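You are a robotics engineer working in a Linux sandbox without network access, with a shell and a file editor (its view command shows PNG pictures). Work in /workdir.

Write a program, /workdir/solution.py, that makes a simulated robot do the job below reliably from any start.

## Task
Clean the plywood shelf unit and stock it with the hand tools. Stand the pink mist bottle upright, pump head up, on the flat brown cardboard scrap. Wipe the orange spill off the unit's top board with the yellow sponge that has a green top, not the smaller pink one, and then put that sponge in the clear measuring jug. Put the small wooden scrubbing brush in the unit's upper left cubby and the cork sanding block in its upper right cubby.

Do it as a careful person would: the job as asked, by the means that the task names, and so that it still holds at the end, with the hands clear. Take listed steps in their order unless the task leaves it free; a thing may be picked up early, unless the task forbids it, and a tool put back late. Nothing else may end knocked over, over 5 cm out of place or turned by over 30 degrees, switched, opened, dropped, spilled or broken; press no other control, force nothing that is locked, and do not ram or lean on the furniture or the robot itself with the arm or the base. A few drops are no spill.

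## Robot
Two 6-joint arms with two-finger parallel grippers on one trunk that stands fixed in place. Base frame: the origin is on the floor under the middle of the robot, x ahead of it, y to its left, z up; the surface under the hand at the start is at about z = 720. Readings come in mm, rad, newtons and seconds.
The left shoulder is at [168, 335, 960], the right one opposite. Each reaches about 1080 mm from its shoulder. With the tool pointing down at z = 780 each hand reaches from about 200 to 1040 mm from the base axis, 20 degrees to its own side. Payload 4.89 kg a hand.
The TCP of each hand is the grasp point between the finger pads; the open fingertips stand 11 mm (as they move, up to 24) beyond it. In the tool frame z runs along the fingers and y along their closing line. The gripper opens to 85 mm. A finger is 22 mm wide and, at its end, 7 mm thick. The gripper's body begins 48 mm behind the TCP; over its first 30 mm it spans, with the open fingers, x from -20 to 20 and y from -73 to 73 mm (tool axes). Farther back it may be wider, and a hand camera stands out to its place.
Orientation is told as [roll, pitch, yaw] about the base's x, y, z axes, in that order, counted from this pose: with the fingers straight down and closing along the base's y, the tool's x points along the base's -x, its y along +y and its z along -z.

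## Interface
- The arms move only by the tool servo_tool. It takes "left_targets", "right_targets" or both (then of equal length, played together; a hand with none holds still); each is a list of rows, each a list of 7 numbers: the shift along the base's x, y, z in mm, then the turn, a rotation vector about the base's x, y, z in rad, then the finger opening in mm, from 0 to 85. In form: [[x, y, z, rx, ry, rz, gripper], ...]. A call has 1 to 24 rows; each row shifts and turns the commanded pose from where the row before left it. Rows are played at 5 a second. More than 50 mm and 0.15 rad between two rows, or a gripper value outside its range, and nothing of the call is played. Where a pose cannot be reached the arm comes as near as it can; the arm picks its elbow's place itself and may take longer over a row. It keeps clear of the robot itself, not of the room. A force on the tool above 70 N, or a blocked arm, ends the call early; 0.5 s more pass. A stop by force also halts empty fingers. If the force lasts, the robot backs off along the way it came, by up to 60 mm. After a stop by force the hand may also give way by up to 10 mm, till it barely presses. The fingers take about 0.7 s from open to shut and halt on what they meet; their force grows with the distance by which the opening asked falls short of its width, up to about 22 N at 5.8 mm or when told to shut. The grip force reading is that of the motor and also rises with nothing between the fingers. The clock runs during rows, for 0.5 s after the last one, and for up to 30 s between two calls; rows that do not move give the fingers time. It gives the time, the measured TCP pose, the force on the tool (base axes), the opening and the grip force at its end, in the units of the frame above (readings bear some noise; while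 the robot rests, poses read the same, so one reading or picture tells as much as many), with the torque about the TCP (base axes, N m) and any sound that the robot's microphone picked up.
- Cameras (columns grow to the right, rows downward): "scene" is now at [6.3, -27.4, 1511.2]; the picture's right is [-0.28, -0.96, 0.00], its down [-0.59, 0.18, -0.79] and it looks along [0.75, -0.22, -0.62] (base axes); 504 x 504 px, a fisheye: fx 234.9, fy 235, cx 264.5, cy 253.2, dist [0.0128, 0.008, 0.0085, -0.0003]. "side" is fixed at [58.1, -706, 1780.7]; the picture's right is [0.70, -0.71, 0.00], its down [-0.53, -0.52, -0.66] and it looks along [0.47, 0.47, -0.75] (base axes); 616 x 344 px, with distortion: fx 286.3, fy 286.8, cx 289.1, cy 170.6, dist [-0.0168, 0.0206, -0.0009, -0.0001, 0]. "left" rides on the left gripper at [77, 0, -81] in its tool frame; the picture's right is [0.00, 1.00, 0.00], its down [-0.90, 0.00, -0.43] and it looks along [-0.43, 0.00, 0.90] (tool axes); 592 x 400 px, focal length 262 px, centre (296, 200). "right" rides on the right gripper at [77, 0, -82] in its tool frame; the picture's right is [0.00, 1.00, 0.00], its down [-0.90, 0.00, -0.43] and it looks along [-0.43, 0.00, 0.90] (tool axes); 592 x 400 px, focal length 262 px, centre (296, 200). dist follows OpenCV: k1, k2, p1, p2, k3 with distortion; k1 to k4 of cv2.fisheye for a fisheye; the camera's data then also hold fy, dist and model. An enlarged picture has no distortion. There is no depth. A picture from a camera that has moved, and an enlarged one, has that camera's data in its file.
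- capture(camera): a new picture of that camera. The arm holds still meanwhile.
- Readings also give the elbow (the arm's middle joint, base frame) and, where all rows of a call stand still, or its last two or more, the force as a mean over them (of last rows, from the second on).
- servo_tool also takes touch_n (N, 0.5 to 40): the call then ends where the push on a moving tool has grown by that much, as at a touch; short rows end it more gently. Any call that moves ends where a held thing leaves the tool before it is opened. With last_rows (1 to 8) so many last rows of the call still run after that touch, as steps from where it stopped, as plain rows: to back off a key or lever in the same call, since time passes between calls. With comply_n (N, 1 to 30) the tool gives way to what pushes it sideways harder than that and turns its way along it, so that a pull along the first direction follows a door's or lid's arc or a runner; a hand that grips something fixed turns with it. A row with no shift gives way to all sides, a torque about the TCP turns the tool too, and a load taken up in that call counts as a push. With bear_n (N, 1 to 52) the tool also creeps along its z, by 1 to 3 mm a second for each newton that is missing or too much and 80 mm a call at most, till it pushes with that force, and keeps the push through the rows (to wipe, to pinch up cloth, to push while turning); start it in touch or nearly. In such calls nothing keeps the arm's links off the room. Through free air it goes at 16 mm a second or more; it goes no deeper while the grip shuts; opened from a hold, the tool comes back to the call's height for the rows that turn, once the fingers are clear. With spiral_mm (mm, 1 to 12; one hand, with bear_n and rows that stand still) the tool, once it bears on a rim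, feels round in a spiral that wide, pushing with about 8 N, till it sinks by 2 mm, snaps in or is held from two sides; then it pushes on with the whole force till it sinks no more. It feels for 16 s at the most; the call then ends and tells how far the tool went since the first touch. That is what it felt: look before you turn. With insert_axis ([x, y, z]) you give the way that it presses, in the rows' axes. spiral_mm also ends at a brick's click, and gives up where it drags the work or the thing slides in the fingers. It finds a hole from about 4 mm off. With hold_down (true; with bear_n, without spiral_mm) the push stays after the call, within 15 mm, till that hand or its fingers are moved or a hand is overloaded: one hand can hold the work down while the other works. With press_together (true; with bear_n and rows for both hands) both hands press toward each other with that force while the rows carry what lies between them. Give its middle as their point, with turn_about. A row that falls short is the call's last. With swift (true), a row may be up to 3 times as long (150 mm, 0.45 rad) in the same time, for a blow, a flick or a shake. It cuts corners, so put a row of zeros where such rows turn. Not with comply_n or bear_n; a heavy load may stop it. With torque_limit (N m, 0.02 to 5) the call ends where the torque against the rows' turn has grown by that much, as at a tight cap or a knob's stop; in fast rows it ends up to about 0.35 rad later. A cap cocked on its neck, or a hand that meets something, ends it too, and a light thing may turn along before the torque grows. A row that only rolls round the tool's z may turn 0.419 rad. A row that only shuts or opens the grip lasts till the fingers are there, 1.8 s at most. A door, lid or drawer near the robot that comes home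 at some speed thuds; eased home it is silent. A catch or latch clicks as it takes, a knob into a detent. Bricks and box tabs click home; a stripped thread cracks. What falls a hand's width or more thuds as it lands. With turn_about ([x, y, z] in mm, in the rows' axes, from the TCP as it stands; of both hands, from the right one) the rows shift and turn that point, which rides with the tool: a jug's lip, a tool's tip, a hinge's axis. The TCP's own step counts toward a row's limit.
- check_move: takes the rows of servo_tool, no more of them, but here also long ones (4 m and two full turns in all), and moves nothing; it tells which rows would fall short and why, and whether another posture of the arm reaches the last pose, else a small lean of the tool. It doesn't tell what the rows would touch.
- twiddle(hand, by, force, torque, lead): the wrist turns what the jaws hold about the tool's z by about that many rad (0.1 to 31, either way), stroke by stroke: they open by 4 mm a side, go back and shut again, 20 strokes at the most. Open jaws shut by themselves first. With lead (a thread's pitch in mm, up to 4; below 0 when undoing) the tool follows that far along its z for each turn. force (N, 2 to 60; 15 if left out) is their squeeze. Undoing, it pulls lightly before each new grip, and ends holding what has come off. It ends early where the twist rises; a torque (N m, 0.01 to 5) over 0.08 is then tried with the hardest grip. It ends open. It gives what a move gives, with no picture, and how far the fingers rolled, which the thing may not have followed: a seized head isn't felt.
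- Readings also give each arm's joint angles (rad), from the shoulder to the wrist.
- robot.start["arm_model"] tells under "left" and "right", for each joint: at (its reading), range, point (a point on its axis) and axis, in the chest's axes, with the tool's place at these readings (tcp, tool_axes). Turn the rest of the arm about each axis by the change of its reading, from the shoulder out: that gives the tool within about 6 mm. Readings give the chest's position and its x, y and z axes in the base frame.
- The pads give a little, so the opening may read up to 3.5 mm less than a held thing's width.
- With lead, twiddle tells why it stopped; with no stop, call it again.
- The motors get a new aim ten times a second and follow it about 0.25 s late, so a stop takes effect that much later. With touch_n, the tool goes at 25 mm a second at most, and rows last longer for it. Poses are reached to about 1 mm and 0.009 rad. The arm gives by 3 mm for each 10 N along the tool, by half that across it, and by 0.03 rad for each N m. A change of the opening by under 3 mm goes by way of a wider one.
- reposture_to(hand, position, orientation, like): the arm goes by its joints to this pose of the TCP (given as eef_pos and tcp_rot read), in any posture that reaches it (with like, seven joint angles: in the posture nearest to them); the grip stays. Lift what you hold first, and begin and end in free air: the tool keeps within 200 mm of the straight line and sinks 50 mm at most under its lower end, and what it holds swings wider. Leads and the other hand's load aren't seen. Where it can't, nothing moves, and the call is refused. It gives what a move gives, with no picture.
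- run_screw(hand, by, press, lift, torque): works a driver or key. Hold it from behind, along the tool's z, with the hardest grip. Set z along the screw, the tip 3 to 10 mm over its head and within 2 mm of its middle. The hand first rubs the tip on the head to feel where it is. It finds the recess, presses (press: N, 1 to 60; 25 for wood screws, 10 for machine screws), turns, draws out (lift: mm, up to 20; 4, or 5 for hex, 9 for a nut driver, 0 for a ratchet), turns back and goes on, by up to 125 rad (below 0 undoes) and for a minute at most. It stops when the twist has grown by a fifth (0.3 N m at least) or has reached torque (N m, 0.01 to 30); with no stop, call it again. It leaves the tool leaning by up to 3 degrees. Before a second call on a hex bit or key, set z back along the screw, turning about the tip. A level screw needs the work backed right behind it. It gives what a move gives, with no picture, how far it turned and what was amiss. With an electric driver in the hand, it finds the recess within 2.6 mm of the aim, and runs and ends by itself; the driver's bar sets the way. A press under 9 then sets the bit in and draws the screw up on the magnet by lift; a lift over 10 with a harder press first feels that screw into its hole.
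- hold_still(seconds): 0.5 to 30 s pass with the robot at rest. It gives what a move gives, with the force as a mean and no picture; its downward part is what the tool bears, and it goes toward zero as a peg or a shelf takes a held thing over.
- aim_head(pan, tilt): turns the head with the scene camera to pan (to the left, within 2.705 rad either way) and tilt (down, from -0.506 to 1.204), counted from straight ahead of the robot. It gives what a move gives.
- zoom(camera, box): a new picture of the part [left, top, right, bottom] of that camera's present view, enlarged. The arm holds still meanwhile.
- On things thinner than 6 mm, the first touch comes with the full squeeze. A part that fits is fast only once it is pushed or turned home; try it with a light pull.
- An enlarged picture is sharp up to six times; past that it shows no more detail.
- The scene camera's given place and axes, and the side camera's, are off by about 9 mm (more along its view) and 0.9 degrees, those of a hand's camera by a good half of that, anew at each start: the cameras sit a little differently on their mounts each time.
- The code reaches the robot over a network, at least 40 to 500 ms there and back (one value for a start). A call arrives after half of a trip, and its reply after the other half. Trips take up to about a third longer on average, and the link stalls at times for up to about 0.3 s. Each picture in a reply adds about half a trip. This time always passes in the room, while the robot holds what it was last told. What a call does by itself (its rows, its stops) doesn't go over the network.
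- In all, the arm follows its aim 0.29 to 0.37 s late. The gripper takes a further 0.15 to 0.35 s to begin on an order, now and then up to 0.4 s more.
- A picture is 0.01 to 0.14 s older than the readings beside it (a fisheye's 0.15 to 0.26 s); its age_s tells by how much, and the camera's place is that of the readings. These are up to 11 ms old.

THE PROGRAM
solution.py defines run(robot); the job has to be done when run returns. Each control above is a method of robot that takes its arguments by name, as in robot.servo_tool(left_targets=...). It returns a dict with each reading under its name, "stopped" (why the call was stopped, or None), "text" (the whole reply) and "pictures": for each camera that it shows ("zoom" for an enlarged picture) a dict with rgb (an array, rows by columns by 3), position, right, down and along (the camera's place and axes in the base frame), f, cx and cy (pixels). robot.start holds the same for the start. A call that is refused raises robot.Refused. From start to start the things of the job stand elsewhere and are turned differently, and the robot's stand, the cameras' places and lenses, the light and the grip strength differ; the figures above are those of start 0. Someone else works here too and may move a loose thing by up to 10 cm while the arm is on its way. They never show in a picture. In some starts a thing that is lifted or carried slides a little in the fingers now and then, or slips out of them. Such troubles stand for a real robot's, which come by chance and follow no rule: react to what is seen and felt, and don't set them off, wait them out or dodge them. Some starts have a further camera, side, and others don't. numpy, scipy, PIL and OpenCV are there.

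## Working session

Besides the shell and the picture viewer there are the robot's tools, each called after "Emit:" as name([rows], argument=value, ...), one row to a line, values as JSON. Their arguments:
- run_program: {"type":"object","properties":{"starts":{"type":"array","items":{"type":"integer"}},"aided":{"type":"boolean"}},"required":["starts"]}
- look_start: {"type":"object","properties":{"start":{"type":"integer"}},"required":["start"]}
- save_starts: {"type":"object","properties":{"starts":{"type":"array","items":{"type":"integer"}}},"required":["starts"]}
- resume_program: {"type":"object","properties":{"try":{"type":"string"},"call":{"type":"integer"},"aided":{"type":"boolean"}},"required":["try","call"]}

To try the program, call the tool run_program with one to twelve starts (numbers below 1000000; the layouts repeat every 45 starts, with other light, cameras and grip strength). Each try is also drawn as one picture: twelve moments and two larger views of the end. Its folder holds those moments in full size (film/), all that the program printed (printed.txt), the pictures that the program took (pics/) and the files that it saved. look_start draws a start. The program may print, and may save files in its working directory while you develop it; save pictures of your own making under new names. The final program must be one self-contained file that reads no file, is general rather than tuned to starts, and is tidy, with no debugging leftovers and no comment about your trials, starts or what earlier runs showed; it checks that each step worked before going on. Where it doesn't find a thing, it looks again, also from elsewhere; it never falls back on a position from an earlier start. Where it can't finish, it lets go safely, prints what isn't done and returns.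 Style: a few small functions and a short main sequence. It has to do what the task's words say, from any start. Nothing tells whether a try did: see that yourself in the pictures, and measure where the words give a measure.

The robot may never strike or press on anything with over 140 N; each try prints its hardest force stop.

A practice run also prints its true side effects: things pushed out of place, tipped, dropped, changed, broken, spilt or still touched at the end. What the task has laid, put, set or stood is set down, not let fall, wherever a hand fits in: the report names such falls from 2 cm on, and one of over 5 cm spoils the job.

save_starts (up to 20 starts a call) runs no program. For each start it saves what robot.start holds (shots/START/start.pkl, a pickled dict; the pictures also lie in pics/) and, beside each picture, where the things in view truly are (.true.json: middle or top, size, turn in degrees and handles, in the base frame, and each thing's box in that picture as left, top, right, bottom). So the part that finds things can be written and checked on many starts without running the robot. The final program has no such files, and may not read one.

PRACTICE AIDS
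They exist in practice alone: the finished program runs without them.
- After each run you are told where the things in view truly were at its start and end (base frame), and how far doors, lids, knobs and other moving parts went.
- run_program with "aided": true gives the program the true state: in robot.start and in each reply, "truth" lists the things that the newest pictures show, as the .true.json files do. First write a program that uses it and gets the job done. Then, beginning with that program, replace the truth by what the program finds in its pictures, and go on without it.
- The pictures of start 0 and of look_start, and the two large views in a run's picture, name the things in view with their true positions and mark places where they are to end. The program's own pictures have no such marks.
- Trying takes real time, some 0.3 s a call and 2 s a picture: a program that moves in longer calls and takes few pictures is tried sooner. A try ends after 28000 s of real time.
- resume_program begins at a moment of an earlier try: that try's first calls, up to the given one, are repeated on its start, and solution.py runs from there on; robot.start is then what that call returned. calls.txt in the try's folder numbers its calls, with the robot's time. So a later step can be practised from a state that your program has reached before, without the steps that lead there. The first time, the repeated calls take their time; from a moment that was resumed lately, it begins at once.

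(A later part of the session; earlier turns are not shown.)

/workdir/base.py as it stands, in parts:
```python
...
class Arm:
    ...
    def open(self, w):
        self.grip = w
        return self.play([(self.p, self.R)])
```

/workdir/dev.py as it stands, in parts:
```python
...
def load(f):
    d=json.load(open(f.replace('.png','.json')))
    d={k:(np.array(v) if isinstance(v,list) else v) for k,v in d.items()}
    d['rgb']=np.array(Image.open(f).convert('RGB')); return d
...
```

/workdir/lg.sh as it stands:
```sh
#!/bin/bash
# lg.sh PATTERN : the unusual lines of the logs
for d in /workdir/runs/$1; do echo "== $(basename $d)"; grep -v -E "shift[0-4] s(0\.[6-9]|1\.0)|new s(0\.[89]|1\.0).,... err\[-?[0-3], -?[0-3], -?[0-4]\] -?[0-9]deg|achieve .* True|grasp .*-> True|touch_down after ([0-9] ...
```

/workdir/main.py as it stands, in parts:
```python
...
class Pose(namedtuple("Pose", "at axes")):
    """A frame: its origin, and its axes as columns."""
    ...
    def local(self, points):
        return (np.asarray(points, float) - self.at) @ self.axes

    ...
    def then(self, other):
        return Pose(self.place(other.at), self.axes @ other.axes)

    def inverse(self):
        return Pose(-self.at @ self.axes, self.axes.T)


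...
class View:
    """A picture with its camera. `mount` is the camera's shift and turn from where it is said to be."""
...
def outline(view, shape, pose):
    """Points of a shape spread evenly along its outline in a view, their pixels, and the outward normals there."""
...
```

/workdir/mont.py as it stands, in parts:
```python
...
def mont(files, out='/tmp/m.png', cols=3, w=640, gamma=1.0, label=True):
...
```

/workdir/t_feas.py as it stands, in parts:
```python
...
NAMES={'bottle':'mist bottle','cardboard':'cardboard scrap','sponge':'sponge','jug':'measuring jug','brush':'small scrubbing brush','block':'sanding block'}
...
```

Emit:
run_program(starts=[60,68,69,70,71,72,73,74,90,91,92,93], aided=true)

```text
start 60: the program ran to its end; ended at 572 s after 238 calls; force stops 0; side effects: none; picture: runs/029_start60/film.png
truly, at the start (base frame, mm): mist bottle middle [663.0, 778.0, 966.0], turned -46.0 degrees; cardboard scrap middle [353.0, 504.0, 722.0], turned 21.0 degrees; sponge middle [525.0, 220.0, 736.0]; measuring jug middle [683.0, -10.0, 792.0], turned -119.0 degrees; small scrubbing brush middle [480.0, 397.0, 737.0], turned -13.0 degrees; upper left cubby top [744.0, 797.0, 949.0], turned -45.0 degrees; sanding block middle [602.0, 336.0, 735.0], turned 108.0 degrees; upper right cubby top [888.0, 654.0, 949.0], turned -45.0 degrees
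truly, at the end (base frame, mm): mist bottle middle [355.0, 504.0, 778.0], turned -165.0 degrees; cardboard scrap middle [353.0, 504.0, 722.0], turned 21.0 degrees; sponge middle [686.0, 5.0, 771.0]; measuring jug middle [683.0, -10.0, 792.0], turned -119.0 degrees; small scrubbing brush middle [690.0, 743.0, 966.0], turned -135.0 degrees; upper left cubby top [744.0, 797.0, 949.0], turned -45.0 degrees; sanding block middle [839.0, 604.0, 964.0], turned 45.0 degrees; upper right cubby top [888.0, 654.0, 949.0], turned -45.0 degrees
truly, parts that move: mist button slides from 0 (shut) to 5 (open) mm: -0 at the start, -0 to -0 on the way, -0 at the end; plywood drawer slides from 0 (shut) to 190 (open) mm: 0 at the start, 0 to 0 on the way, 0 at the end; spray cleaner trigger turns from 0 (shut) to 20 (open) degrees: -0 at the start, -0 to -0 on the way, -0 at the end
192 Trouble: the block has left the fingers
238 The job is done.

start 68: the program ran to its end; ended at 989 s after 436 calls; force stops 0; side effects: none; picture: runs/029_start68/film.png
truly, at the start (base frame, mm): mist bottle middle [663.0, 637.0, 966.0], turned -46.0 degrees; cardboard scrap middle [381.0, 320.0, 722.0], turned -129.0 degrees; sponge middle [631.0, -41.0, 736.0]; measuring jug middle [721.0, -152.0, 792.0], turned -137.0 degrees; small scrubbing brush middle [500.0, 211.0, 737.0], turned -47.0 degrees; upper left cubby top [744.0, 656.0, 949.0], turned -45.0 degrees; sanding block middle [660.0, 95.0, 735.0], turned -27.0 degrees; upper right cubby top [888.0, 512.0, 949.0], turned -45.0 degrees
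truly, at the end (base frame, mm): mist bottle middle [381.0, 320.0, 778.0], turned 132.0 degrees; cardboard scrap middle [381.0, 320.0, 722.0], turned -129.0 degrees; sponge middle [739.0, -149.0, 772.0]; measuring jug middle [721.0, -152.0, 792.0], turned -137.0 degrees; small scrubbing brush middle [691.0, 602.0, 966.0], turned 45.0 degrees; upper left cubby top [744.0, 656.0, 949.0], turned -45.0 degrees; sanding block middle [838.0, 464.0, 964.0], turned -135.0 degrees; upper right cubby top [888.0, 512.0, 949.0], turned -45.0 degrees
truly, parts that move: mist button slides from 0 (shut) to 5 (open) mm: -0 at the start, -0 to -0 on the way, -0 at the end; plywood drawer slides from 0 (shut) to 190 (open) mm: 0 at the start, 0 to 0 on the way, 0 at the end; spray cleaner trigger turns from 0 (shut) to 20 (open) degrees: -0 at the start, -0 to -0 on the way, -0 at the end
152 Trouble: the fingers didn't close on the brush as planned
168 Trouble: withdrawing the hand: stopped in row 11 (left hand): the held thing left the tool; the commanded pose is now the measured one
202 Trouble: the left arm didn't arrive (stopped in row 23 (left hand): the held thing left the tool; the commanded pose is now the measured one)
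224 Trouble: the left arm didn't arrive (stopped in row 18 (left hand): the held thing left the tool; the commanded pose is now the measured one)
292 Trouble: the brush has left the fingers
313 Trouble: the brush has left the fingers
386 Trouble: withdrawing the hand: stopped in row 9 (left hand): the held thing left the tool; the commanded pose is now the measured one
436 The job is done.

start 69: the program ran to its end; ended at 570 s after 225 calls; force stops 0; side effects: none; picture: runs/029_start69/film.png
truly, at the start (base frame, mm): mist bottle middle [919.0, 181.0, 966.0], turned -91.0 degrees; cardboard scrap middle [475.0, 394.0, 722.0], turned -27.0 degrees; sponge middle [559.0, -135.0, 736.0]; measuring jug middle [379.0, -244.0, 792.0], turned 146.0 degrees; small scrubbing brush middle [350.0, 155.0, 737.0], turned -35.0 degrees; upper left cubby top [990.0, 137.0, 949.0], turned -90.0 degrees; sanding block middle [427.0, 40.0, 735.0], turned -101.0 degrees; upper right cubby top [990.0, -66.0, 949.0], turned -90.0 degrees
truly, at the end (base frame, mm): mist bottle middle [475.0, 395.0, 778.0], turned 116.0 degrees; cardboard scrap middle [475.0, 394.0, 722.0], turned -27.0 degrees; sponge middle [385.0, -256.0, 771.0]; measuring jug middle [379.0, -244.0, 792.0], turned 146.0 degrees; small scrubbing brush middle [912.0, 138.0, 966.0], turned 1.0 degrees; upper left cubby top [990.0, 137.0, 949.0], turned -90.0 degrees; sanding block middle [924.0, -64.0, 964.0], turned 0.0 degrees; upper right cubby top [990.0, -66.0, 949.0], turned -90.0 degrees
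truly, parts that move: mist button slides from 0 (shut) to 5 (open) mm: -0 at the start, -0 to -0 on the way, -0 at the end; plywood drawer slides from 0 (shut) to 190 (open) mm: 0 at the start, 0 to 0 on the way, 0 at the end; spray cleaner trigger turns from 0 (shut) to 20 (open) degrees: -0 at the start, -0 to -0 on the way, -0 at the end
225 The job is done.

start 70: the program ran to its end; ended at 728 s after 283 calls; force stops 0; side effects: none; picture: runs/029_start70/film.png
truly, at the start (base frame, mm): mist bottle middle [969.0, 131.0, 966.0], turned -91.0 degrees; cardboard scrap middle [390.0, 387.0, 722.0], turned 40.0 degrees; sponge middle [369.0, -105.0, 736.0]; measuring jug middle [398.0, -410.0, 792.0], turned -88.0 degrees; small scrubbing brush middle [538.0, 67.0, 737.0], turned 114.0 degrees; upper left cubby top [1040.0, 87.0, 949.0], turned -90.0 degrees; sanding block middle [615.0, -72.0, 735.0], turned 29.0 degrees; upper right cubby top [1040.0, -116.0, 949.0], turned -90.0 degrees
truly, at the end (base frame, mm): mist bottle middle [391.0, 386.0, 778.0], turned 24.0 degrees; cardboard scrap middle [390.0, 387.0, 722.0], turned 40.0 degrees; sponge middle [403.0, -389.0, 771.0]; measuring jug middle [398.0, -410.0, 792.0], turned -88.0 degrees; small scrubbing brush middle [962.0, 87.0, 966.0], turned 0.0 degrees; upper left cubby top [1040.0, 87.0, 949.0], turned -90.0 degrees; sanding block middle [970.0, -109.0, 964.0], turned 1.0 degrees; upper right cubby top [1040.0, -116.0, 949.0], turned -90.0 degrees
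truly, parts that move: mist button slides from 0 (shut) to 5 (open) mm: -0 at the start, -0 to -0 on the way, -0 at the end; plywood drawer slides from 0 (shut) to 190 (open) mm: 0 at the start, 0 to 0 on the way, 0 at the end
178 Trouble: the left arm didn't arrive (stopped in row 23 (left hand): the held thing left the tool; the commanded pose is now the measured one)
283 The job is done.

start 71: the program ran to its end; ended at 613 s after 257 calls; force stops 0; side effects: none; picture: runs/029_start71/film.png
truly, at the start (base frame, mm): mist bottle middle [919.0, 181.0, 966.0], turned -91.0 degrees; cardboard scrap middle [372.0, 442.0, 722.0], turned -113.0 degrees; sponge middle [619.0, -241.0, 736.0]; measuring jug middle [371.0, -383.0, 792.0], turned -62.0 degrees; small scrubbing brush middle [507.0, 7.0, 737.0], turned -120.0 degrees; upper left cubby top [990.0, 137.0, 949.0], turned -90.0 degrees; sanding block middle [408.0, -106.0, 735.0], turned 18.0 degrees; upper right cubby top [990.0, -66.0, 949.0], turned -90.0 degrees
truly, at the end (base frame, mm): mist bottle middle [371.0, 441.0, 778.0], turned -177.0 degrees; cardboard scrap middle [372.0, 442.0, 722.0], turned -113.0 degrees; sponge middle [368.0, -374.0, 771.0]; measuring jug middle [371.0, -383.0, 792.0], turned -61.0 degrees; small scrubbing brush middle [908.0, 137.0, 966.0], turned 0.0 degrees; upper left cubby top [990.0, 137.0, 949.0], turned -90.0 degrees; sanding block middle [919.0, -66.0, 964.0], turned 0.0 degrees; upper right cubby top [990.0, -66.0, 949.0], turned -90.0 degrees
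truly, parts that move: mist button slides from 0 (shut) to 5 (open) mm: -0 at the start, -0 to -0 on the way, -0 at the end; plywood drawer slides from 0 (shut) to 190 (open) mm: 0 at the start, 0 to 0 on the way, 0 at the end
69 Trouble: withdrawing the hand: stopped in row 12 (left hand): the held thing left the tool; the commanded pose is now the measured one
176 Trouble: withdrawing the hand: stopped in row 17 (left hand): the held thing left the tool; the commanded pose is now the measured one
257 The job is done.

start 72: the program ran to its end; ended at 652 s after 258 calls; force stops 0; side effects: none; picture: runs/029_start72/film.png
truly, at the start (base frame, mm): mist bottle middle [592.0, 566.0, 966.0], turned -46.0 degrees; cardboard scrap middle [367.0, 470.0, 722.0], turned 56.0 degrees; sponge middle [520.0, 171.0, 736.0]; measuring jug middle [564.0, -72.0, 792.0], turned -122.0 degrees; small scrubbing brush middle [241.0, 74.0, 737.0], turned 135.0 degrees; upper left cubby top [674.0, 585.0, 949.0], turned -45.0 degrees; sanding block middle [418.0, 132.0, 735.0], turned 128.0 degrees; upper right cubby top [817.0, 441.0, 949.0], turned -45.0 degrees
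truly, at the end (base frame, mm): mist bottle middle [367.0, 469.0, 778.0], turned -171.0 degrees; cardboard scrap middle [367.0, 470.0, 722.0], turned 56.0 degrees; sponge middle [564.0, -54.0, 771.0]; measuring jug middle [564.0, -72.0, 792.0], turned -122.0 degrees; small scrubbing brush middle [622.0, 532.0, 966.0], turned 45.0 degrees; upper left cubby top [674.0, 585.0, 949.0], turned -45.0 degrees; sanding block middle [769.0, 393.0, 964.0], turned -135.0 degrees; upper right cubby top [817.0, 441.0, 949.0], turned -45.0 degrees
truly, parts that move: mist button slides from 0 (shut) to 5 (open) mm: -0 at the start, -0 to -0 on the way, -0 at the end; plywood drawer slides from 0 (shut) to 190 (open) mm: 0 at the start, 0 to 0 on the way, 0 at the end
258 The job is done.

start 73: the program ran to its end; ended at 613 s after 235 calls; force stops 0; side effects: none; picture: runs/029_start73/film.png
truly, at the start (base frame, mm): mist bottle middle [592.0, 778.0, 966.0], turned -46.0 degrees; cardboard scrap middle [396.0, 644.0, 722.0], turned 180.0 degrees; sponge middle [547.0, 399.0, 736.0]; measuring jug middle [585.0, 41.0, 792.0], turned -55.0 degrees; small scrubbing brush middle [418.0, 458.0, 737.0], turned -93.0 degrees; upper left cubby top [673.0, 797.0, 949.0], turned -45.0 degrees; sanding block middle [396.0, 314.0, 735.0], turned 136.0 degrees; upper right cubby top [817.0, 654.0, 949.0], turned -45.0 degrees
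truly, at the end (base frame, mm): mist bottle middle [398.0, 645.0, 778.0], turned 153.0 degrees; cardboard scrap middle [396.0, 644.0, 722.0], turned 180.0 degrees; sponge middle [570.0, 58.0, 771.0]; measuring jug middle [585.0, 41.0, 792.0], turned -55.0 degrees; small scrubbing brush middle [620.0, 745.0, 966.0], turned 45.0 degrees; upper left cubby top [673.0, 797.0, 949.0], turned -45.0 degrees; sanding block middle [767.0, 602.0, 964.0], turned 46.0 degrees; upper right cubby top [817.0, 654.0, 949.0], turned -45.0 degrees
truly, parts that move: mist button slides from 0 (shut) to 5 (open) mm: -0 at the start, -0 to -0 on the way, -0 at the end; plywood drawer slides from 0 (shut) to 190 (open) mm: 0 at the start, 0 to 0 on the way, 0 at the end
129 Trouble: withdrawing the hand: stopped in row 9 (left hand): the held thing left the tool; the commanded pose is now the measured one
189 Trouble: the left arm didn't arrive (stopped in row 16 (left hand): the held thing left the tool; the commanded pose is now the measured one)
235 The job is done.

start 74: the program ran to its end; ended at 654 s after 266 calls; force stops 0; side effects: none; picture: runs/029_start74/film.png
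truly, at the start (base frame, mm): mist bottle middle [969.0, 331.0, 966.0], turned -91.0 degrees; cardboard scrap middle [392.0, 297.0, 722.0], turned 83.0 degrees; sponge middle [507.0, 42.0, 736.0]; measuring jug middle [456.0, -289.0, 792.0], turned 75.0 degrees; small scrubbing brush middle [572.0, 223.0, 737.0], turned -16.0 degrees; upper left cubby top [1040.0, 287.0, 949.0], turned -90.0 degrees; sanding block middle [397.0, 159.0, 735.0], turned 80.0 degrees; upper right cubby top [1040.0, 84.0, 949.0], turned -90.0 degrees
truly, at the end (base frame, mm): mist bottle middle [395.0, 299.0, 778.0], turned -140.0 degrees; cardboard scrap middle [392.0, 297.0, 722.0], turned 83.0 degrees; sponge middle [449.0, -293.0, 771.0]; measuring jug middle [456.0, -289.0, 792.0], turned 75.0 degrees; small scrubbing brush middle [968.0, 286.0, 966.0], turned 180.0 degrees; upper left cubby top [1040.0, 287.0, 949.0], turned -90.0 degrees; sanding block middle [971.0, 85.0, 964.0], turned 1.0 degrees; upper right cubby top [1040.0, 84.0, 949.0], turned -90.0 degrees
truly, parts that move: mist button slides from 0 (shut) to 5 (open) mm: -0 at the start, -0 to -0 on the way, -0 at the end; plywood drawer slides from 0 (shut) to 190 (open) mm: 0 at the start, 0 to 0 on the way, 0 at the end
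71 Trouble: the left arm didn't arrive (stopped in row 10 (left hand): the held thing left the tool; the commanded pose is now the measured one)
266 The job is done.

start 90: the program ran to its end; ended at 686 s after 300 calls; force stops 0; side effects: card offcut was pushed out of place; picture: runs/029_start90/film.png
truly, at the start (base frame, mm): mist bottle middle [919.0, 131.0, 966.0], turned -91.0 degrees; cardboard scrap middle [494.0, 247.0, 722.0], turned -51.0 degrees; sponge middle [436.0, -184.0, 736.0]; measuring jug middle [431.0, -570.0, 792.0], turned 27.0 degrees; small scrubbing brush middle [483.0, 81.0, 737.0], turned -161.0 degrees; upper left cubby top [990.0, 87.0, 949.0], turned -90.0 degrees; sanding block middle [509.0, -55.0, 735.0], turned -103.0 degrees; upper right cubby top [990.0, -116.0, 949.0], turned -90.0 degrees
truly, at the end (base frame, mm): mist bottle middle [476.0, 312.0, 778.0], turned -165.0 degrees; cardboard scrap middle [483.0, 313.0, 722.0], turned -65.0 degrees; sponge middle [429.0, -580.0, 773.0]; measuring jug middle [431.0, -570.0, 792.0], turned 27.0 degrees; small scrubbing brush middle [908.0, 89.0, 966.0], turned -180.0 degrees; upper left cubby top [990.0, 87.0, 949.0], turned -90.0 degrees; sanding block middle [923.0, -115.0, 964.0], turned -180.0 degrees; upper right cubby top [990.0, -116.0, 949.0], turned -90.0 degrees
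truly, parts that move: mist button slides from 0 (shut) to 5 (open) mm: -0 at the start, -0 to -0 on the way, -0 at the end; plywood drawer slides from 0 (shut) to 190 (open) mm: 0 at the start, 0 to 0 on the way, 0 at the end; spray cleaner trigger turns from 0 (shut) to 20 (open) degrees: -0 at the start, -0 to -0 on the way, -0 at the end
71 Trouble: the left arm didn't arrive (stopped in row 11 (left hand): the held thing left the tool; the commanded pose is now the measured one)
109 Trouble: the left arm didn't arrive (stopped in row 15 (left hand): the held thing left the tool; the commanded pose is now the measured one)
213 Trouble: withdrawing the hand: stopped in row 9 (right hand): the held thing left the tool; the commanded pose is now the measured one
300 The job is done.

start 91: the program ran to its end; ended at 927 s after 385 calls; force stops 0; side effects: none; picture: runs/029_start91/film.png
truly, at the start (base frame, mm): mist bottle middle [969.0, 131.0, 966.0], turned -91.0 degrees; cardboard scrap middle [622.0, 178.0, 722.0], turned -178.0 degrees; sponge middle [498.0, -72.0, 736.0]; measuring jug middle [571.0, -405.0, 792.0], turned -6.0 degrees; small scrubbing brush middle [499.0, 105.0, 737.0], turned -64.0 degrees; upper left cubby top [1040.0, 87.0, 949.0], turned -90.0 degrees; sanding block middle [619.0, -22.0, 735.0], turned 152.0 degrees; upper right cubby top [1040.0, -116.0, 949.0], turned -90.0 degrees
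truly, at the end (base frame, mm): mist bottle middle [622.0, 178.0, 778.0], turned 67.0 degrees; cardboard scrap middle [622.0, 178.0, 722.0], turned -177.0 degrees; sponge middle [549.0, -403.0, 771.0]; measuring jug middle [571.0, -405.0, 792.0], turned -6.0 degrees; small scrubbing brush middle [961.0, 87.0, 966.0], turned -180.0 degrees; upper left cubby top [1040.0, 87.0, 949.0], turned -90.0 degrees; sanding block middle [971.0, -116.0, 964.0], turned 1.0 degrees; upper right cubby top [1040.0, -116.0, 949.0], turned -90.0 degrees
truly, parts that move: mist button slides from 0 (shut) to 5 (open) mm: -0 at the start, -0 to -0 on the way, -0 at the end; plywood drawer slides from 0 (shut) to 190 (open) mm: 0 at the start, 0 to 0 on the way, 0 at the end; spray cleaner trigger turns from 0 (shut) to 20 (open) degrees: -0 at the start, -0 to -0 on the way, -0 at the end
156 Trouble: withdrawing the hand: stopped in row 12 (left hand): the held thing left the tool; the commanded pose is now the measured one
solution.py:25: RuntimeWarning: invalid value encountered in arccos
  tl=t.get('tilt',0)-np.degrees(np.arccos(-p.axes[2,0] if h.held[0]=='bottle' else p.axes[2,2])) if 'tilt' in t else 0
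221 Trouble: the right arm didn't arrive (stopped in row 13 (right hand): the held thing left the tool; the commanded pose is now the measured one)
244 Trouble: bringing the block to its place: stopped in row 4 (left hand): the force on the tool changed by as much as was asked; the commanded pose now lies on the row's line, as far along as the tool got
268 Trouble: the right arm didn't arrive (stopped in row 12 (right hand): the held thing left the tool; the commanded pose is now the measured one)
290 Trouble: bringing the block to its place: stopped in row 5 (left hand): the force on the tool changed by as much as was asked; the commanded pose now lies on the row's line, as far along as the tool got
300 Trouble: bringing the block to its place: stopped in row 8 (left hand): the force on the tool changed by as much as was asked; the commanded pose now lies on the row's line, as far along as the tool got
310 Trouble: bringing the block to its place: stopped in row 8 (left hand): the force on the tool changed by as much as was asked; the commanded pose now lies on the row's line, as far along as the tool got
320 Trouble: bringing the block to its place: stopped in row 8 (left hand): the force on the tool changed by as much as was asked; the commanded pose now lies on the row's line, as far along as the tool got
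333 Trouble: bringing the block to its place: stopped in row 6 (left hand): the force on the tool changed by as much as was asked; the commanded pose now lies on the row's line, as far along as the tool got
342 Trouble: the left arm didn't arrive (stopped in row 24 (left hand): the held thing left the tool; the commanded pose is now the measured one)
385 The job is done.

start 92: the program ran to its end; ended at 550 s after 222 calls; force stops 0; side effects: none; picture: runs/029_start92/film.png
truly, at the start (base frame, mm): mist bottle middle [969.0, 131.0, 966.0], turned -91.0 degrees; cardboard scrap middle [725.0, 279.0, 722.0], turned 157.0 degrees; sponge middle [563.0, -127.0, 736.0]; measuring jug middle [534.0, -506.0, 792.0], turned -106.0 degrees; small scrubbing brush middle [620.0, 92.0, 737.0], turned -112.0 degrees; upper left cubby top [1040.0, 87.0, 949.0], turned -90.0 degrees; sanding block middle [415.0, -26.0, 735.0], turned 163.0 degrees; upper right cubby top [1040.0, -116.0, 949.0], turned -90.0 degrees
truly, at the end (base frame, mm): mist bottle middle [728.0, 277.0, 778.0], turned 78.0 degrees; cardboard scrap middle [725.0, 279.0, 722.0], turned 157.0 degrees; sponge middle [529.0, -491.0, 771.0]; measuring jug middle [534.0, -506.0, 792.0], turned -106.0 degrees; small scrubbing brush middle [964.0, 86.0, 966.0], turned -180.0 degrees; upper left cubby top [1040.0, 87.0, 949.0], turned -90.0 degrees; sanding block middle [970.0, -117.0, 964.0], turned 0.0 degrees; upper right cubby top [1040.0, -116.0, 949.0], turned -90.0 degrees
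truly, parts that move: mist button slides from 0 (shut) to 5 (open) mm: -0 at the start, -0 to -0 on the way, -0 at the end; plywood drawer slides from 0 (shut) to 190 (open) mm: 0 at the start, 0 to 0 on the way, 0 at the end; spray cleaner trigger turns from 0 (shut) to 20 (open) degrees: -0 at the start, -0 to -0 on the way, -0 at the end
140 Trouble: the fingers didn't close on the brush as planned
222 The job is done.

start 93: the program ran to its end; ended at 556 s after 205 calls; force stops 0; side effects: none; picture: runs/029_start93/film.png
truly, at the start (base frame, mm): mist bottle middle [778.0, -522.0, 966.0], turned -136.0 degrees; cardboard scrap middle [605.0, -69.0, 722.0], turned -146.0 degrees; sponge middle [320.0, -529.0, 736.0]; measuring jug middle [0.0, -692.0, 792.0], turned 145.0 degrees; small scrubbing brush middle [395.0, -252.0, 737.0], turned 134.0 degrees; upper left cubby top [797.0, -603.0, 949.0], turned -135.0 degrees; sanding block middle [430.0, -402.0, 735.0], turned 71.0 degrees; thin top board middle [726.0, -673.0, 1114.0], turned -135.0 degrees; mist button middle [721.0, -462.0, 966.0], slid to -0.0 (shut 0.0, open 5.0); pump head middle [768.0, -512.0, 966.0], turned -136.0 degrees
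truly, at the end (base frame, mm): mist bottle middle [607.0, -69.0, 778.0], turned 122.0 degrees; cardboard scrap middle [604.0, -68.0, 722.0], turned -146.0 degrees; sponge middle [6.0, -700.0, 771.0]; measuring jug middle [0.0, -692.0, 792.0], turned 145.0 degrees; small scrubbing brush middle [740.0, -545.0, 966.0], turned 135.0 degrees; upper left cubby top [797.0, -603.0, 949.0], turned -135.0 degrees; sanding block middle [605.0, -697.0, 964.0], turned -45.0 degrees; upper right cubby top [653.0, -747.0, 949.0], turned -135.0 degrees
truly, parts that move: mist button slides from 0 (shut) to 5 (open) mm: -0 at the start, -0 to -0 on the way, -0 at the end; spray cleaner trigger turns from 0 (shut) to 20 (open) degrees: -0 at the start, -0 to -0 on the way, -0 at the end; plywood drawer slides from 0 (shut) to 190 (open) mm: 0 at the start, 0 to 0 on the way, 0 at the end
205 The job is done.
```

```bash
cd /workdir; ./lg.sh '029_start90' 170 45; ./lg.sh '029_start91' 150 70
```

```text
== 029_start90
 71 136s    INHAND bottle [83, 74, -363] tilt+18 z737
 71 136s     heard: thud, thud / stopped in row 11 (left hand): the held thing left the tool; the commanded pose is now the measured one 
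 71 136s PRINT Trouble: the left arm didn't arrive (stopped in row 11 (left hand): the held thing left the tool; the commanded pose is now the measured one)
 77 144s locate #14 bottle new s0.93,1.0 err[4, 1, 0] -11deg tilt90
 87 166s    INHAND bottle [4, 0, -31] tilt-1 z878
 91 176s locate #18 cardboard  s0.11,0.0 none
 99 195s locate #20 cardboard  s0.06,0.1 none
106 213s    INHAND bottle [7, 0, -28] tilt+10 z943
107 213s locate #22 cardboard  s0.14,0.0 none
109 217s    TRUTH cardboard [494.0, 247.0, 722.0] -> [483.0, 312.0, 722.0] 0
109 217s    TRUTH brush [483.0, 81.0, 737.0] -> [488.0, 55.0, 737.0] 0
109 217s    INHAND bottle [27, -150, -353] tilt+51 z740
109 217s     heard: thud / stopped in row 15 (left hand): the held thing left the tool; the commanded pose is now the measured one 
109 217s PRINT Trouble: the left arm didn't arrive (stopped in row 15 (left hand): the held thing left the tool; the commanded pose is now the measured one)
110 219s    INHAND bottle [25, -153, -353] tilt+51 z740
115 227s locate #23 bottle new s1.00,1.0 err[-1, -2, -2] 30deg tilt92
115 227s locate #23 brush shift42 s1.00,1.0 err[-1, 0, 0] 0deg tilt0
213 485s    INHAND brush [33, 4, -78] tilt-0 z737
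213 485s     stopped in row 9 (right hand): the held thing left the tool; the commanded pose is now the measured one 
213 485s PRINT Trouble: withdrawing the hand: stopped in row 9 (right hand): the held thing left the tool; the commanded pose is now the measured one
== 029_start91
 35  60s locate #5 jug new s0.84,1.0 err[-3, 1, 0] -58deg tilt0
156 367s    INHAND brush [-35, -62, -107] tilt+180 z737
156 367s     stopped in row 12 (left hand): the held thing left the tool; the commanded pose is now the measured one 
156 367s PRINT Trouble: withdrawing the hand: stopped in row 12 (left hand): the held thing left the tool; the commanded pose is now the measured one
199 481s    INHAND brush [-2, 0, -10] tilt+5 z970
219 528s    INHAND block [0, 0, 0] tilt+nan z906
221 533s    INHAND block [7, 5, -269] tilt-0 z735
221 533s     heard: thud / stopped in row 13 (right hand): the held thing left the tool; the commanded pose is now the measured one 
221 533s PRINT Trouble: the right arm didn't arrive (stopped in row 13 (right hand): the held thing left the tool; the commanded pose is now the measu
240 573s    INHAND block [-2, 0, -26] tilt+10 z877
244 580s    INHAND block [-5, 0, -29] tilt+19 z971
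244 580s     stopped in row 4 (left hand): the force on the tool changed by as much as was asked; the commanded pose now lies on the row's line, as fa
244 580s PRINT Trouble: bringing the block to its place: stopped in row 4 (left hand): the force on the tool changed by as much as was asked; the comm
250 596s    INHAND block [0, 0, -23] tilt-0 z735
268 636s    INHAND block [-66, -6, -295] tilt-17 z735
268 636s     heard: thud / stopped in row 12 (right hand): the held thing left the tool; the commanded pose is now the measured one 
268 636s PRINT Trouble: the right arm didn't arrive (stopped in row 12 (right hand): the held thing left the tool; the commanded pose is now the measu
286 674s    INHAND block [-7, 1, -28] tilt+40 z879
290 683s    INHAND block [-11, 0, -28] tilt+48 z970
290 683s     stopped in row 5 (left hand): the force on the tool changed by as much as was asked; the commanded pose now lies on the row's line, as fa
290 683s PRINT Trouble: bringing the block to its place: stopped in row 5 (left hand): the force on the tool changed by as much as was asked; the comm
296 698s     stopped in row 6 (left hand): the force on the tool changed by as much as was asked; the commanded pose now lies on the row's line, as fa
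298 703s    INHAND block [-11, 0, -32] tilt+48 z971
300 710s    INHAND block [-34, 0, -30] tilt+92 z956
300 710s     stopped in row 8 (left hand): the force on the tool changed by as much as was asked; the commanded pose now lies on the row's line, as fa
300 710s PRINT Trouble: bringing the block to its place: stopped in row 8 (left hand): the force on the tool changed by as much as was asked; the comm
306 727s     stopped in row 5 (left hand): the force on the tool changed by as much as was asked; the commanded pose now lies on the row's line, as fa
310 739s     stopped in row 8 (left hand): the force on the tool changed by as much as was asked; the commanded pose now lies on the row's line, as fa
310 739s PRINT Trouble: bringing the block to its place: stopped in row 8 (left hand): the force on the tool changed by as much as was asked; the comm
316 756s     stopped in row 6 (left hand): the force on the tool changed by as much as was asked; the commanded pose now lies on the row's line, as fa
320 769s    INHAND block [-39, 0, -28] tilt+101 z956
320 769s     stopped in row 8 (left hand): the force on the tool changed by as much as was asked; the commanded pose now lies on the row's line, as fa
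320 769s PRINT Trouble: bringing the block to its place: stopped in row 8 (left hand): the force on the tool changed by as much as was asked; the comm
326 788s     stopped in row 6 (left hand): the force on the tool changed by as much as was asked; the commanded pose now lies on the row's line, as fa
326 788s achieve block False
333 802s     stopped in row 6 (left hand): the force on the tool changed by as much as was asked; the commanded pose now lies on the row's line, as fa
333 802s PRINT Trouble: bringing the block to its place: stopped in row 6 (left hand): the force on the tool changed by as much as was asked; the comm
340 823s     stopped in row 6 (left hand): the force on the tool changed by as much as was asked; the commanded pose now lies on the row's line, as fa
342 828s    INHAND block [1, -116, -250] tilt-15 z735
342 828s     heard: thud / stopped in row 24 (left hand): the held thing left the tool; the commanded pose is now the measured one 
342 828s PRINT Trouble: the left arm didn't arrive (stopped in row 24 (left hand): the held thing left the tool; the commanded pose is now the measure
```

```bash
cd /workdir && cat t_show.py; python - <<'EOF'
import pickle
d=pickle.load(open('runs/029_start90/rec.pkl','rb'))
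for i,r in enumerate(d['rec'][:27]):
    t=r['truth']
    print(i,r['n'],r.get('tag',''),{k[:9]:v['centre'] for k,v in t.items() if k in('cardboard scrap','mist bottle','small scrubbing brush')}, 'known', r['things'].get('cardboard',[None])[0])
EOF
```

```text
"""t_show.py RUN name idx... : records with a thing's true outline"""
from data import *
import sys, mont
run,name=sys.argv[1:3]; idx=list(map(int,sys.argv[3:]))
r=pickle.load(open(f'runs/{run}/rec.pkl','rb')); ims=[]
for i in idx:
    x=r['rec'][i]; v=View(x['pic'],r['mounts'][x['cam']]); a=np.ascontiguousarray(x['pic']['rgb']).copy()
    t=x['alltruth'].get(NAMES[name])
    if t and name!='none':
        _,px,_=outline(v,SHAPES[name],tpose(name,t)); 
        for p in px: cv2.circle(a,(int(p[0]),int(p[1])),1,(255,0,0),-1)
    ims.append(a)
mont.mont(ims,cols=2 if len(ims)<=4 else 3,w=592 if len(ims)<=4 else 500)
0 11  {'mist bott': [919.0, 131.0, 966.0], 'cardboard': [494.0, 247.0, 722.0], 'small scr': [483.0, 81.0, 737.0]} known None
1 15  {'mist bott': [919.0, 131.0, 966.0], 'cardboard': [494.0, 247.0, 722.0], 'small scr': [483.0, 81.0, 737.0]} known None
2 21  {'mist bott': [919.0, 131.0, 966.0], 'cardboard': [494.0, 247.0, 722.0], 'small scr': [483.0, 81.0, 737.0]} known None
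3 25  {'mist bott': [919.0, 131.0, 966.0], 'cardboard': [494.0, 247.0, 722.0], 'small scr': [483.0, 81.0, 737.0]} known None
4 30  {'mist bott': [919.0, 131.0, 966.0], 'cardboard': [494.0, 247.0, 722.0], 'small scr': [483.0, 81.0, 737.0]} known None
5 35  {'mist bott': [919.0, 131.0, 966.0], 'cardboard': [494.0, 247.0, 722.0], 'small scr': [483.0, 81.0, 737.0]} known [493.75717599 246.72500328 722.        ]
6 41  {'mist bott': [919.0, 131.0, 966.0], 'cardboard': [494.0, 247.0, 722.0], 'small scr': [483.0, 81.0, 737.0]} known [493.75717599 246.72500328 722.        ]
7 46  {'mist bott': [919.0, 131.0, 966.0], 'cardboard': [494.0, 247.0, 722.0], 'small scr': [483.0, 81.0, 737.0]} known [493.75717599 246.72500328 722.        ]
8 48  {'mist bott': [919.0, 131.0, 966.0], 'cardboard': [494.0, 247.0, 722.0], 'small scr': [483.0, 81.0, 737.0]} known [493.75717599 246.72500328 722.        ]
9 50 pre0 {'mist bott': [919.0, 131.0, 966.0], 'cardboard': [494.0, 247.0, 722.0], 'small scr': [483.0, 81.0, 737.0]} known [493.75717599 246.72500328 722.        ]
10 58  {'mist bott': [911.0, 95.0, 966.0], 'cardboard': [494.0, 247.0, 722.0], 'small scr': [483.0, 81.0, 737.0]} known [493.75717599 246.72500328 722.        ]
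11 63  {'mist bott': [911.0, 95.0, 966.0], 'cardboard': [494.0, 247.0, 722.0], 'small scr': [483.0, 81.0, 737.0]} known [493.75717599 246.72500328 722.        ]
12 65  {'mist bott': [911.0, 95.0, 966.0], 'cardboard': [494.0, 247.0, 722.0], 'small scr': [483.0, 81.0, 737.0]} known [493.75717599 246.72500328 722.        ]
13 67 pre0 {'mist bott': [911.0, 95.0, 966.0], 'cardboard': [494.0, 247.0, 722.0], 'small scr': [483.0, 81.0, 737.0]} known [493.75717599 246.72500328 722.        ]
14 77  {'mist bott': [715.0, 60.0, 737.0], 'cardboard': [494.0, 247.0, 722.0], 'small scr': [483.0, 81.0, 737.0]} known [493.75717599 246.72500328 722.        ]
15 81  {'mist bott': [715.0, 60.0, 737.0], 'cardboard': [494.0, 247.0, 722.0], 'small scr': [483.0, 81.0, 737.0]} known [493.75717599 246.72500328 722.        ]
16 83  {'mist bott': [715.0, 60.0, 737.0], 'cardboard': [494.0, 247.0, 722.0], 'small scr': [483.0, 81.0, 737.0]} known [493.75717599 246.72500328 722.        ]
17 85 pre0 {'mist bott': [715.0, 60.0, 737.0], 'cardboard': [494.0, 247.0, 722.0], 'small scr': [483.0, 81.0, 737.0]} known [493.75717599 246.72500328 722.        ]
18 91  {'mist bott': [415.0, 237.0, 944.0], 'cardboard': [494.0, 247.0, 722.0], 'small scr': [483.0, 81.0, 737.0]} known [493.75717599 246.72500328 722.        ]
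19 95  {'mist bott': [427.0, -40.0, 1020.0], 'cardboard': [494.0, 247.0, 722.0], 'small scr': [483.0, 81.0, 737.0]} known None
20 99  {'mist bott': [417.0, 236.0, 946.0], 'cardboard': [494.0, 247.0, 722.0], 'small scr': [483.0, 81.0, 737.0]} known [494.68550895 246.32949511 722.        ]
21 103  {'mist bott': [427.0, -40.0, 1019.0], 'cardboard': [494.0, 247.0, 722.0], 'small scr': [483.0, 81.0, 737.0]} known None
22 107  {'mist bott': [413.0, 237.0, 943.0], 'cardboard': [494.0, 247.0, 722.0], 'small scr': [483.0, 81.0, 737.0]} known [495.14799015 246.54966218 722.        ]
23 115  {'mist bott': [487.0, 408.0, 740.0], 'cardboard': [483.0, 313.0, 722.0], 'small scr': [488.0, 55.0, 737.0]} known None
24 119  {'mist bott': [487.0, 408.0, 740.0], 'cardboard': [483.0, 313.0, 722.0], 'small scr': [488.0, 55.0, 737.0]} known [482.76807278 312.9611546  722.        ]
25 121  {'mist bott': [487.0, 408.0, 740.0], 'cardboard': [483.0, 313.0, 722.0], 'small scr': [488.0, 55.0, 737.0]} known [482.76807278 312.9611546  722.        ]
26 123 pre0 {'mist bott': [487.0, 408.0, 740.0], 'cardboard': [483.0, 313.0, 722.0], 'small scr': [488.0, 55.0, 737.0]} known [482.76807278 312.9611546  722.        ]
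```

```bash
cd /workdir && cat > t_held.py <<'EOF'
"""t_held.py : list/show the pictures taken with a thing in hand; planned outline green, true red"""
from data import *
import sys, glob, mont
def cases(pats):
    for pat in pats:
        for d in sorted(glob.glob(f'runs/{pat}')):
            try: r=pickle.load(open(d+'/rec.pkl','rb'))
            except FileNotFoundError: continue
            for i,x in enumerate(r['rec']):
                if x.get('held') and NAMES[x['held'][0]] in x['truth']:
                    name,grip,pose=x['held']; grip,pose=Pose(*grip),Pose(*pose); t=x['truth'][NAMES[name]]
                    p=pose.then(grip.inverse())
                    tl=t.get('tilt',0)-np.degrees(np.arccos(np.clip(-p.axes[2,0] if name=='bottle' else p.axes[2,2],-1,1))) if 'tilt' in t else 0
                    yield d[5:],i,x,r['mounts'][x['cam']],name,grip,pose,p.local(t['centre']),tl
if __name__=='__main__':
    out=list(cases(sys.argv[1:])); pickle.dump([(a,b,dict(pic=c['pic'],arms=c['arms'],cam=c['cam'],tag=c.get('tag')),*[tuple(v) if isinstance(v,Pose) else v for v in rest]) for a,b,c,*rest in out],open('/tmp/held.pkl','wb'))
    print(len(out))
    for run,i,x,m,name,grip,pose,d,tl in out:
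        if np.abs(d).max()>(6 if name!='sponge' else 13) or abs(tl)>8: print(run,i,name,d.round().astype(int).tolist(),round(tl),x.get('tag',''))
EOF
OMP_NUM_THREADS=1 python -W ignore t_held.py '02[1-9]_*'
```

```text
344
021_start49 13 bottle [-6, 0, -1] 1 
021_start51 35 bottle [-8, 0, -1] 0 
021_start51 36 bottle [-7, 0, -1] 0 
021_start51 37 bottle [-7, 0, -2] 0 
021_start51 38 bottle [-7, -1, -1] 0 
021_start51 39 bottle [-7, 0, -1] 0 
021_start51 40 bottle [-7, 0, -1] 0 
021_start51 41 bottle [-7, 0, -1] 0 
021_start51 42 bottle [-7, 0, -1] 1 
022_start46 18 bottle [-5, 0, -7] 6 
025_start58 19 bottle [-6, 0, 3] 3 
025_start59 19 bottle [-7, 1, 2] 0 
025_start61 38 brush [-2, -27, -1] 1 
028_start60 55 brush [0, 1, -19] 0 
029_start68 52 brush [3, 1, 0] 179 
029_start74 49 block [-4, 0, -15] 11 
029_start90 18 bottle [4, 0, -31] 0 
029_start90 19 bottle [3, 0, -30] -1 
029_start90 20 bottle [4, 0, -31] 0 
029_start90 21 bottle [3, 0, -31] 0 
029_start90 22 bottle [7, 0, -28] 10 
029_start91 50 block [-2, 0, -27] 11 
029_start91 51 block [-5, 0, -29] 19 
029_start91 59 block [-8, 0, -28] 40 
029_start91 60 block [-11, 0, -29] 47 
029_start91 61 block [-11, 0, -32] 48 
029_start91 62 block [-34, 0, -30] 93 
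029_start91 63 block [-34, 0, -30] 93 
029_start91 64 block [-36, 0, -30] 95 
029_start91 65 block [-36, 0, -30] 96 
029_start91 66 block [-38, 0, -28] 101 
029_start91 67 block [-38, 0, -28] 101 
029_start91 68 block [-38, 0, -29] 101 
029_start91 69 block [-38, 0, -28] 101 
```

```bash
cd /workdir && grep -h -E "INHAND|left the tool" runs/02[289]_*/log.txt | grep -v PRINT | grep -v -E "INHAND [a-z]* \[-?[0-5], -?[0-5], -?[0-5]\] tilt.([0-4]|nan) |INHAND sponge .[0-9], -?[0-5], -?([0-9]|1[0-2])\]" | grep INHAND | awk '{$1="";$2="";$3=""; print}' | sort | awk '{printf "%s;", $0} END{print ""}' | cut -c1-5000
```

```text
   block [-1, 0, -6] tilt+6 z970;   block [-11, 0, -28] tilt+48 z970;   block [-11, 0, -32] tilt+48 z971;   block [-13, -5, -182] tilt-1 z735;   block [-2, 0, -26] tilt+10 z877;   block [-3, 0, -12] tilt-1 z964;   block [-3, 0, -15] tilt+11 z887;   block [-34, 0, -30] tilt+92 z956;   block [-39, 0, -28] tilt+101 z956;   block [-5, 0, -29] tilt+19 z971;   block [-6, -4, -172] tilt-0 z735;   block [-66, -6, -295] tilt-17 z735;   block [-7, 1, -28] tilt+40 z879;   block [-96, 74, -280] tilt-1 z735;   block [0, 0, -23] tilt-0 z735;   block [1, -116, -250] tilt-15 z735;   block [101, -44, -213] tilt-28 z735;   block [17, 20, -269] tilt-0 z735;   block [2, 0, -4] tilt+6 z1000;   block [2, 0, -6] tilt+8 z972;   block [26, -2, -156] tilt-0 z735;   block [29, -1, -82] tilt-1 z735;   block [39, -4, -142] tilt-0 z735;   block [4, 0, -269] tilt-0 z735;   block [7, 5, -269] tilt-0 z735;   bottle [-5, 0, -7] tilt+6 z907;   bottle [111, 99, -307] tilt+23 z737;   bottle [122, -27, -316] tilt+20 z737;   bottle [122, -28, -319] tilt+20 z737;   bottle [152, 27, -313] tilt+61 z737;   bottle [25, -153, -353] tilt+51 z740;   bottle [27, -150, -353] tilt+51 z740;   bottle [36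, -34, -142] tilt+1 z737;   bottle [4, 0, -31] tilt-1 z878;   bottle [43, 3, -90] tilt-0 z966;   bottle [51, 133, -217] tilt+5 z737;   bottle [7, 0, -28] tilt+10 z943;   bottle [8, 0, -21] tilt+0 z1061;   bottle [83, 74, -363] tilt+18 z737;   brush [-1, 0, -15] tilt+1 z910;   brush [-1, 0, -19] tilt-0 z894;   brush [-10, 33, -176] tilt-0 z737;   brush [-2, 0, -10] tilt+5 z970;   brush [-21, 5, -103] tilt-0 z737;   brush [-35, -62, -107] tilt+180 z737;   brush [-7, 0, -175] tilt-0 z737;   brush [-70, 0, -266] tilt-0 z737;   brush [0, -2, -91] tilt-0 z737;   brush [0, 0, -14] tilt+0 z913;   brush [0, 0, -14] tilt+1 z916;   brush [0, 0, -176] tilt-0 z751;   brush [0, 0, -190] tilt-0 z737;   brush [0, 0, -9] tilt+1 z747;   brush [11, 6, -269] tilt-0 z737;   brush [18, 36, -173] tilt-0 z737;   brush [19, 64, -109] tilt+180 z737;   brush [2, 0, 1] tilt+180 z927;   brush [20, -78, -262] tilt+174 z737;   brush [3, 0, -3] tilt+180 z923;   brush [31, -1, -193] tilt-0 z737;   brush [33, 4, -78] tilt-0 z737;   brush [7, 54, -177] tilt+180 z737;   sponge [-1, 0, -10] tilt+0 z912;   sponge [-1, 0, -11] tilt+0 z910;   sponge [-1, 0, -12] tilt+0 z909;   sponge [8, -1, -13] tilt+0 z890;
```

```bash
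cd /workdir && cat > t_held2.py <<'EOF'
from data import *
import sys, mont
H=pickle.load(open('/tmp/held.pkl','rb'))
def show(keys,cols=3,w=500):
    ims=[]
    for run,i,x,m,name,grip,pose,d,tl in H:
        if f'{run[:3]}_{run[9:]}:{i}' in keys:
            v=View(x['pic'],m); a=np.ascontiguousarray(x['pic']['rgb']).copy()
            p=Pose(*pose).then(Pose(*grip).inverse())
            _,px,_=outline(v,SHAPES[name],p)
            for q in px: cv2.circle(a,(int(q[0]),int(q[1])),2,(0,255,0),-1)
            cv2.putText(a,f'{run[9:]}:{i} {d.round().astype(int).tolist()} {tl:.0f}',(5,20),0,0.6,(255,255,0),2)
            ims.append(a)
    mont.mont(ims,cols=cols,w=w)
if __name__=='__main__': show(sys.argv[1:])
EOF
OMP_NUM_THREADS=1 python -W ignore t_held2.py 029_90:18 029_90:19 029_90:27 028_60:55 029_74:49 029_91:50 029_91:59 029_91:62 022_46:18
```

```text
(no output)
```

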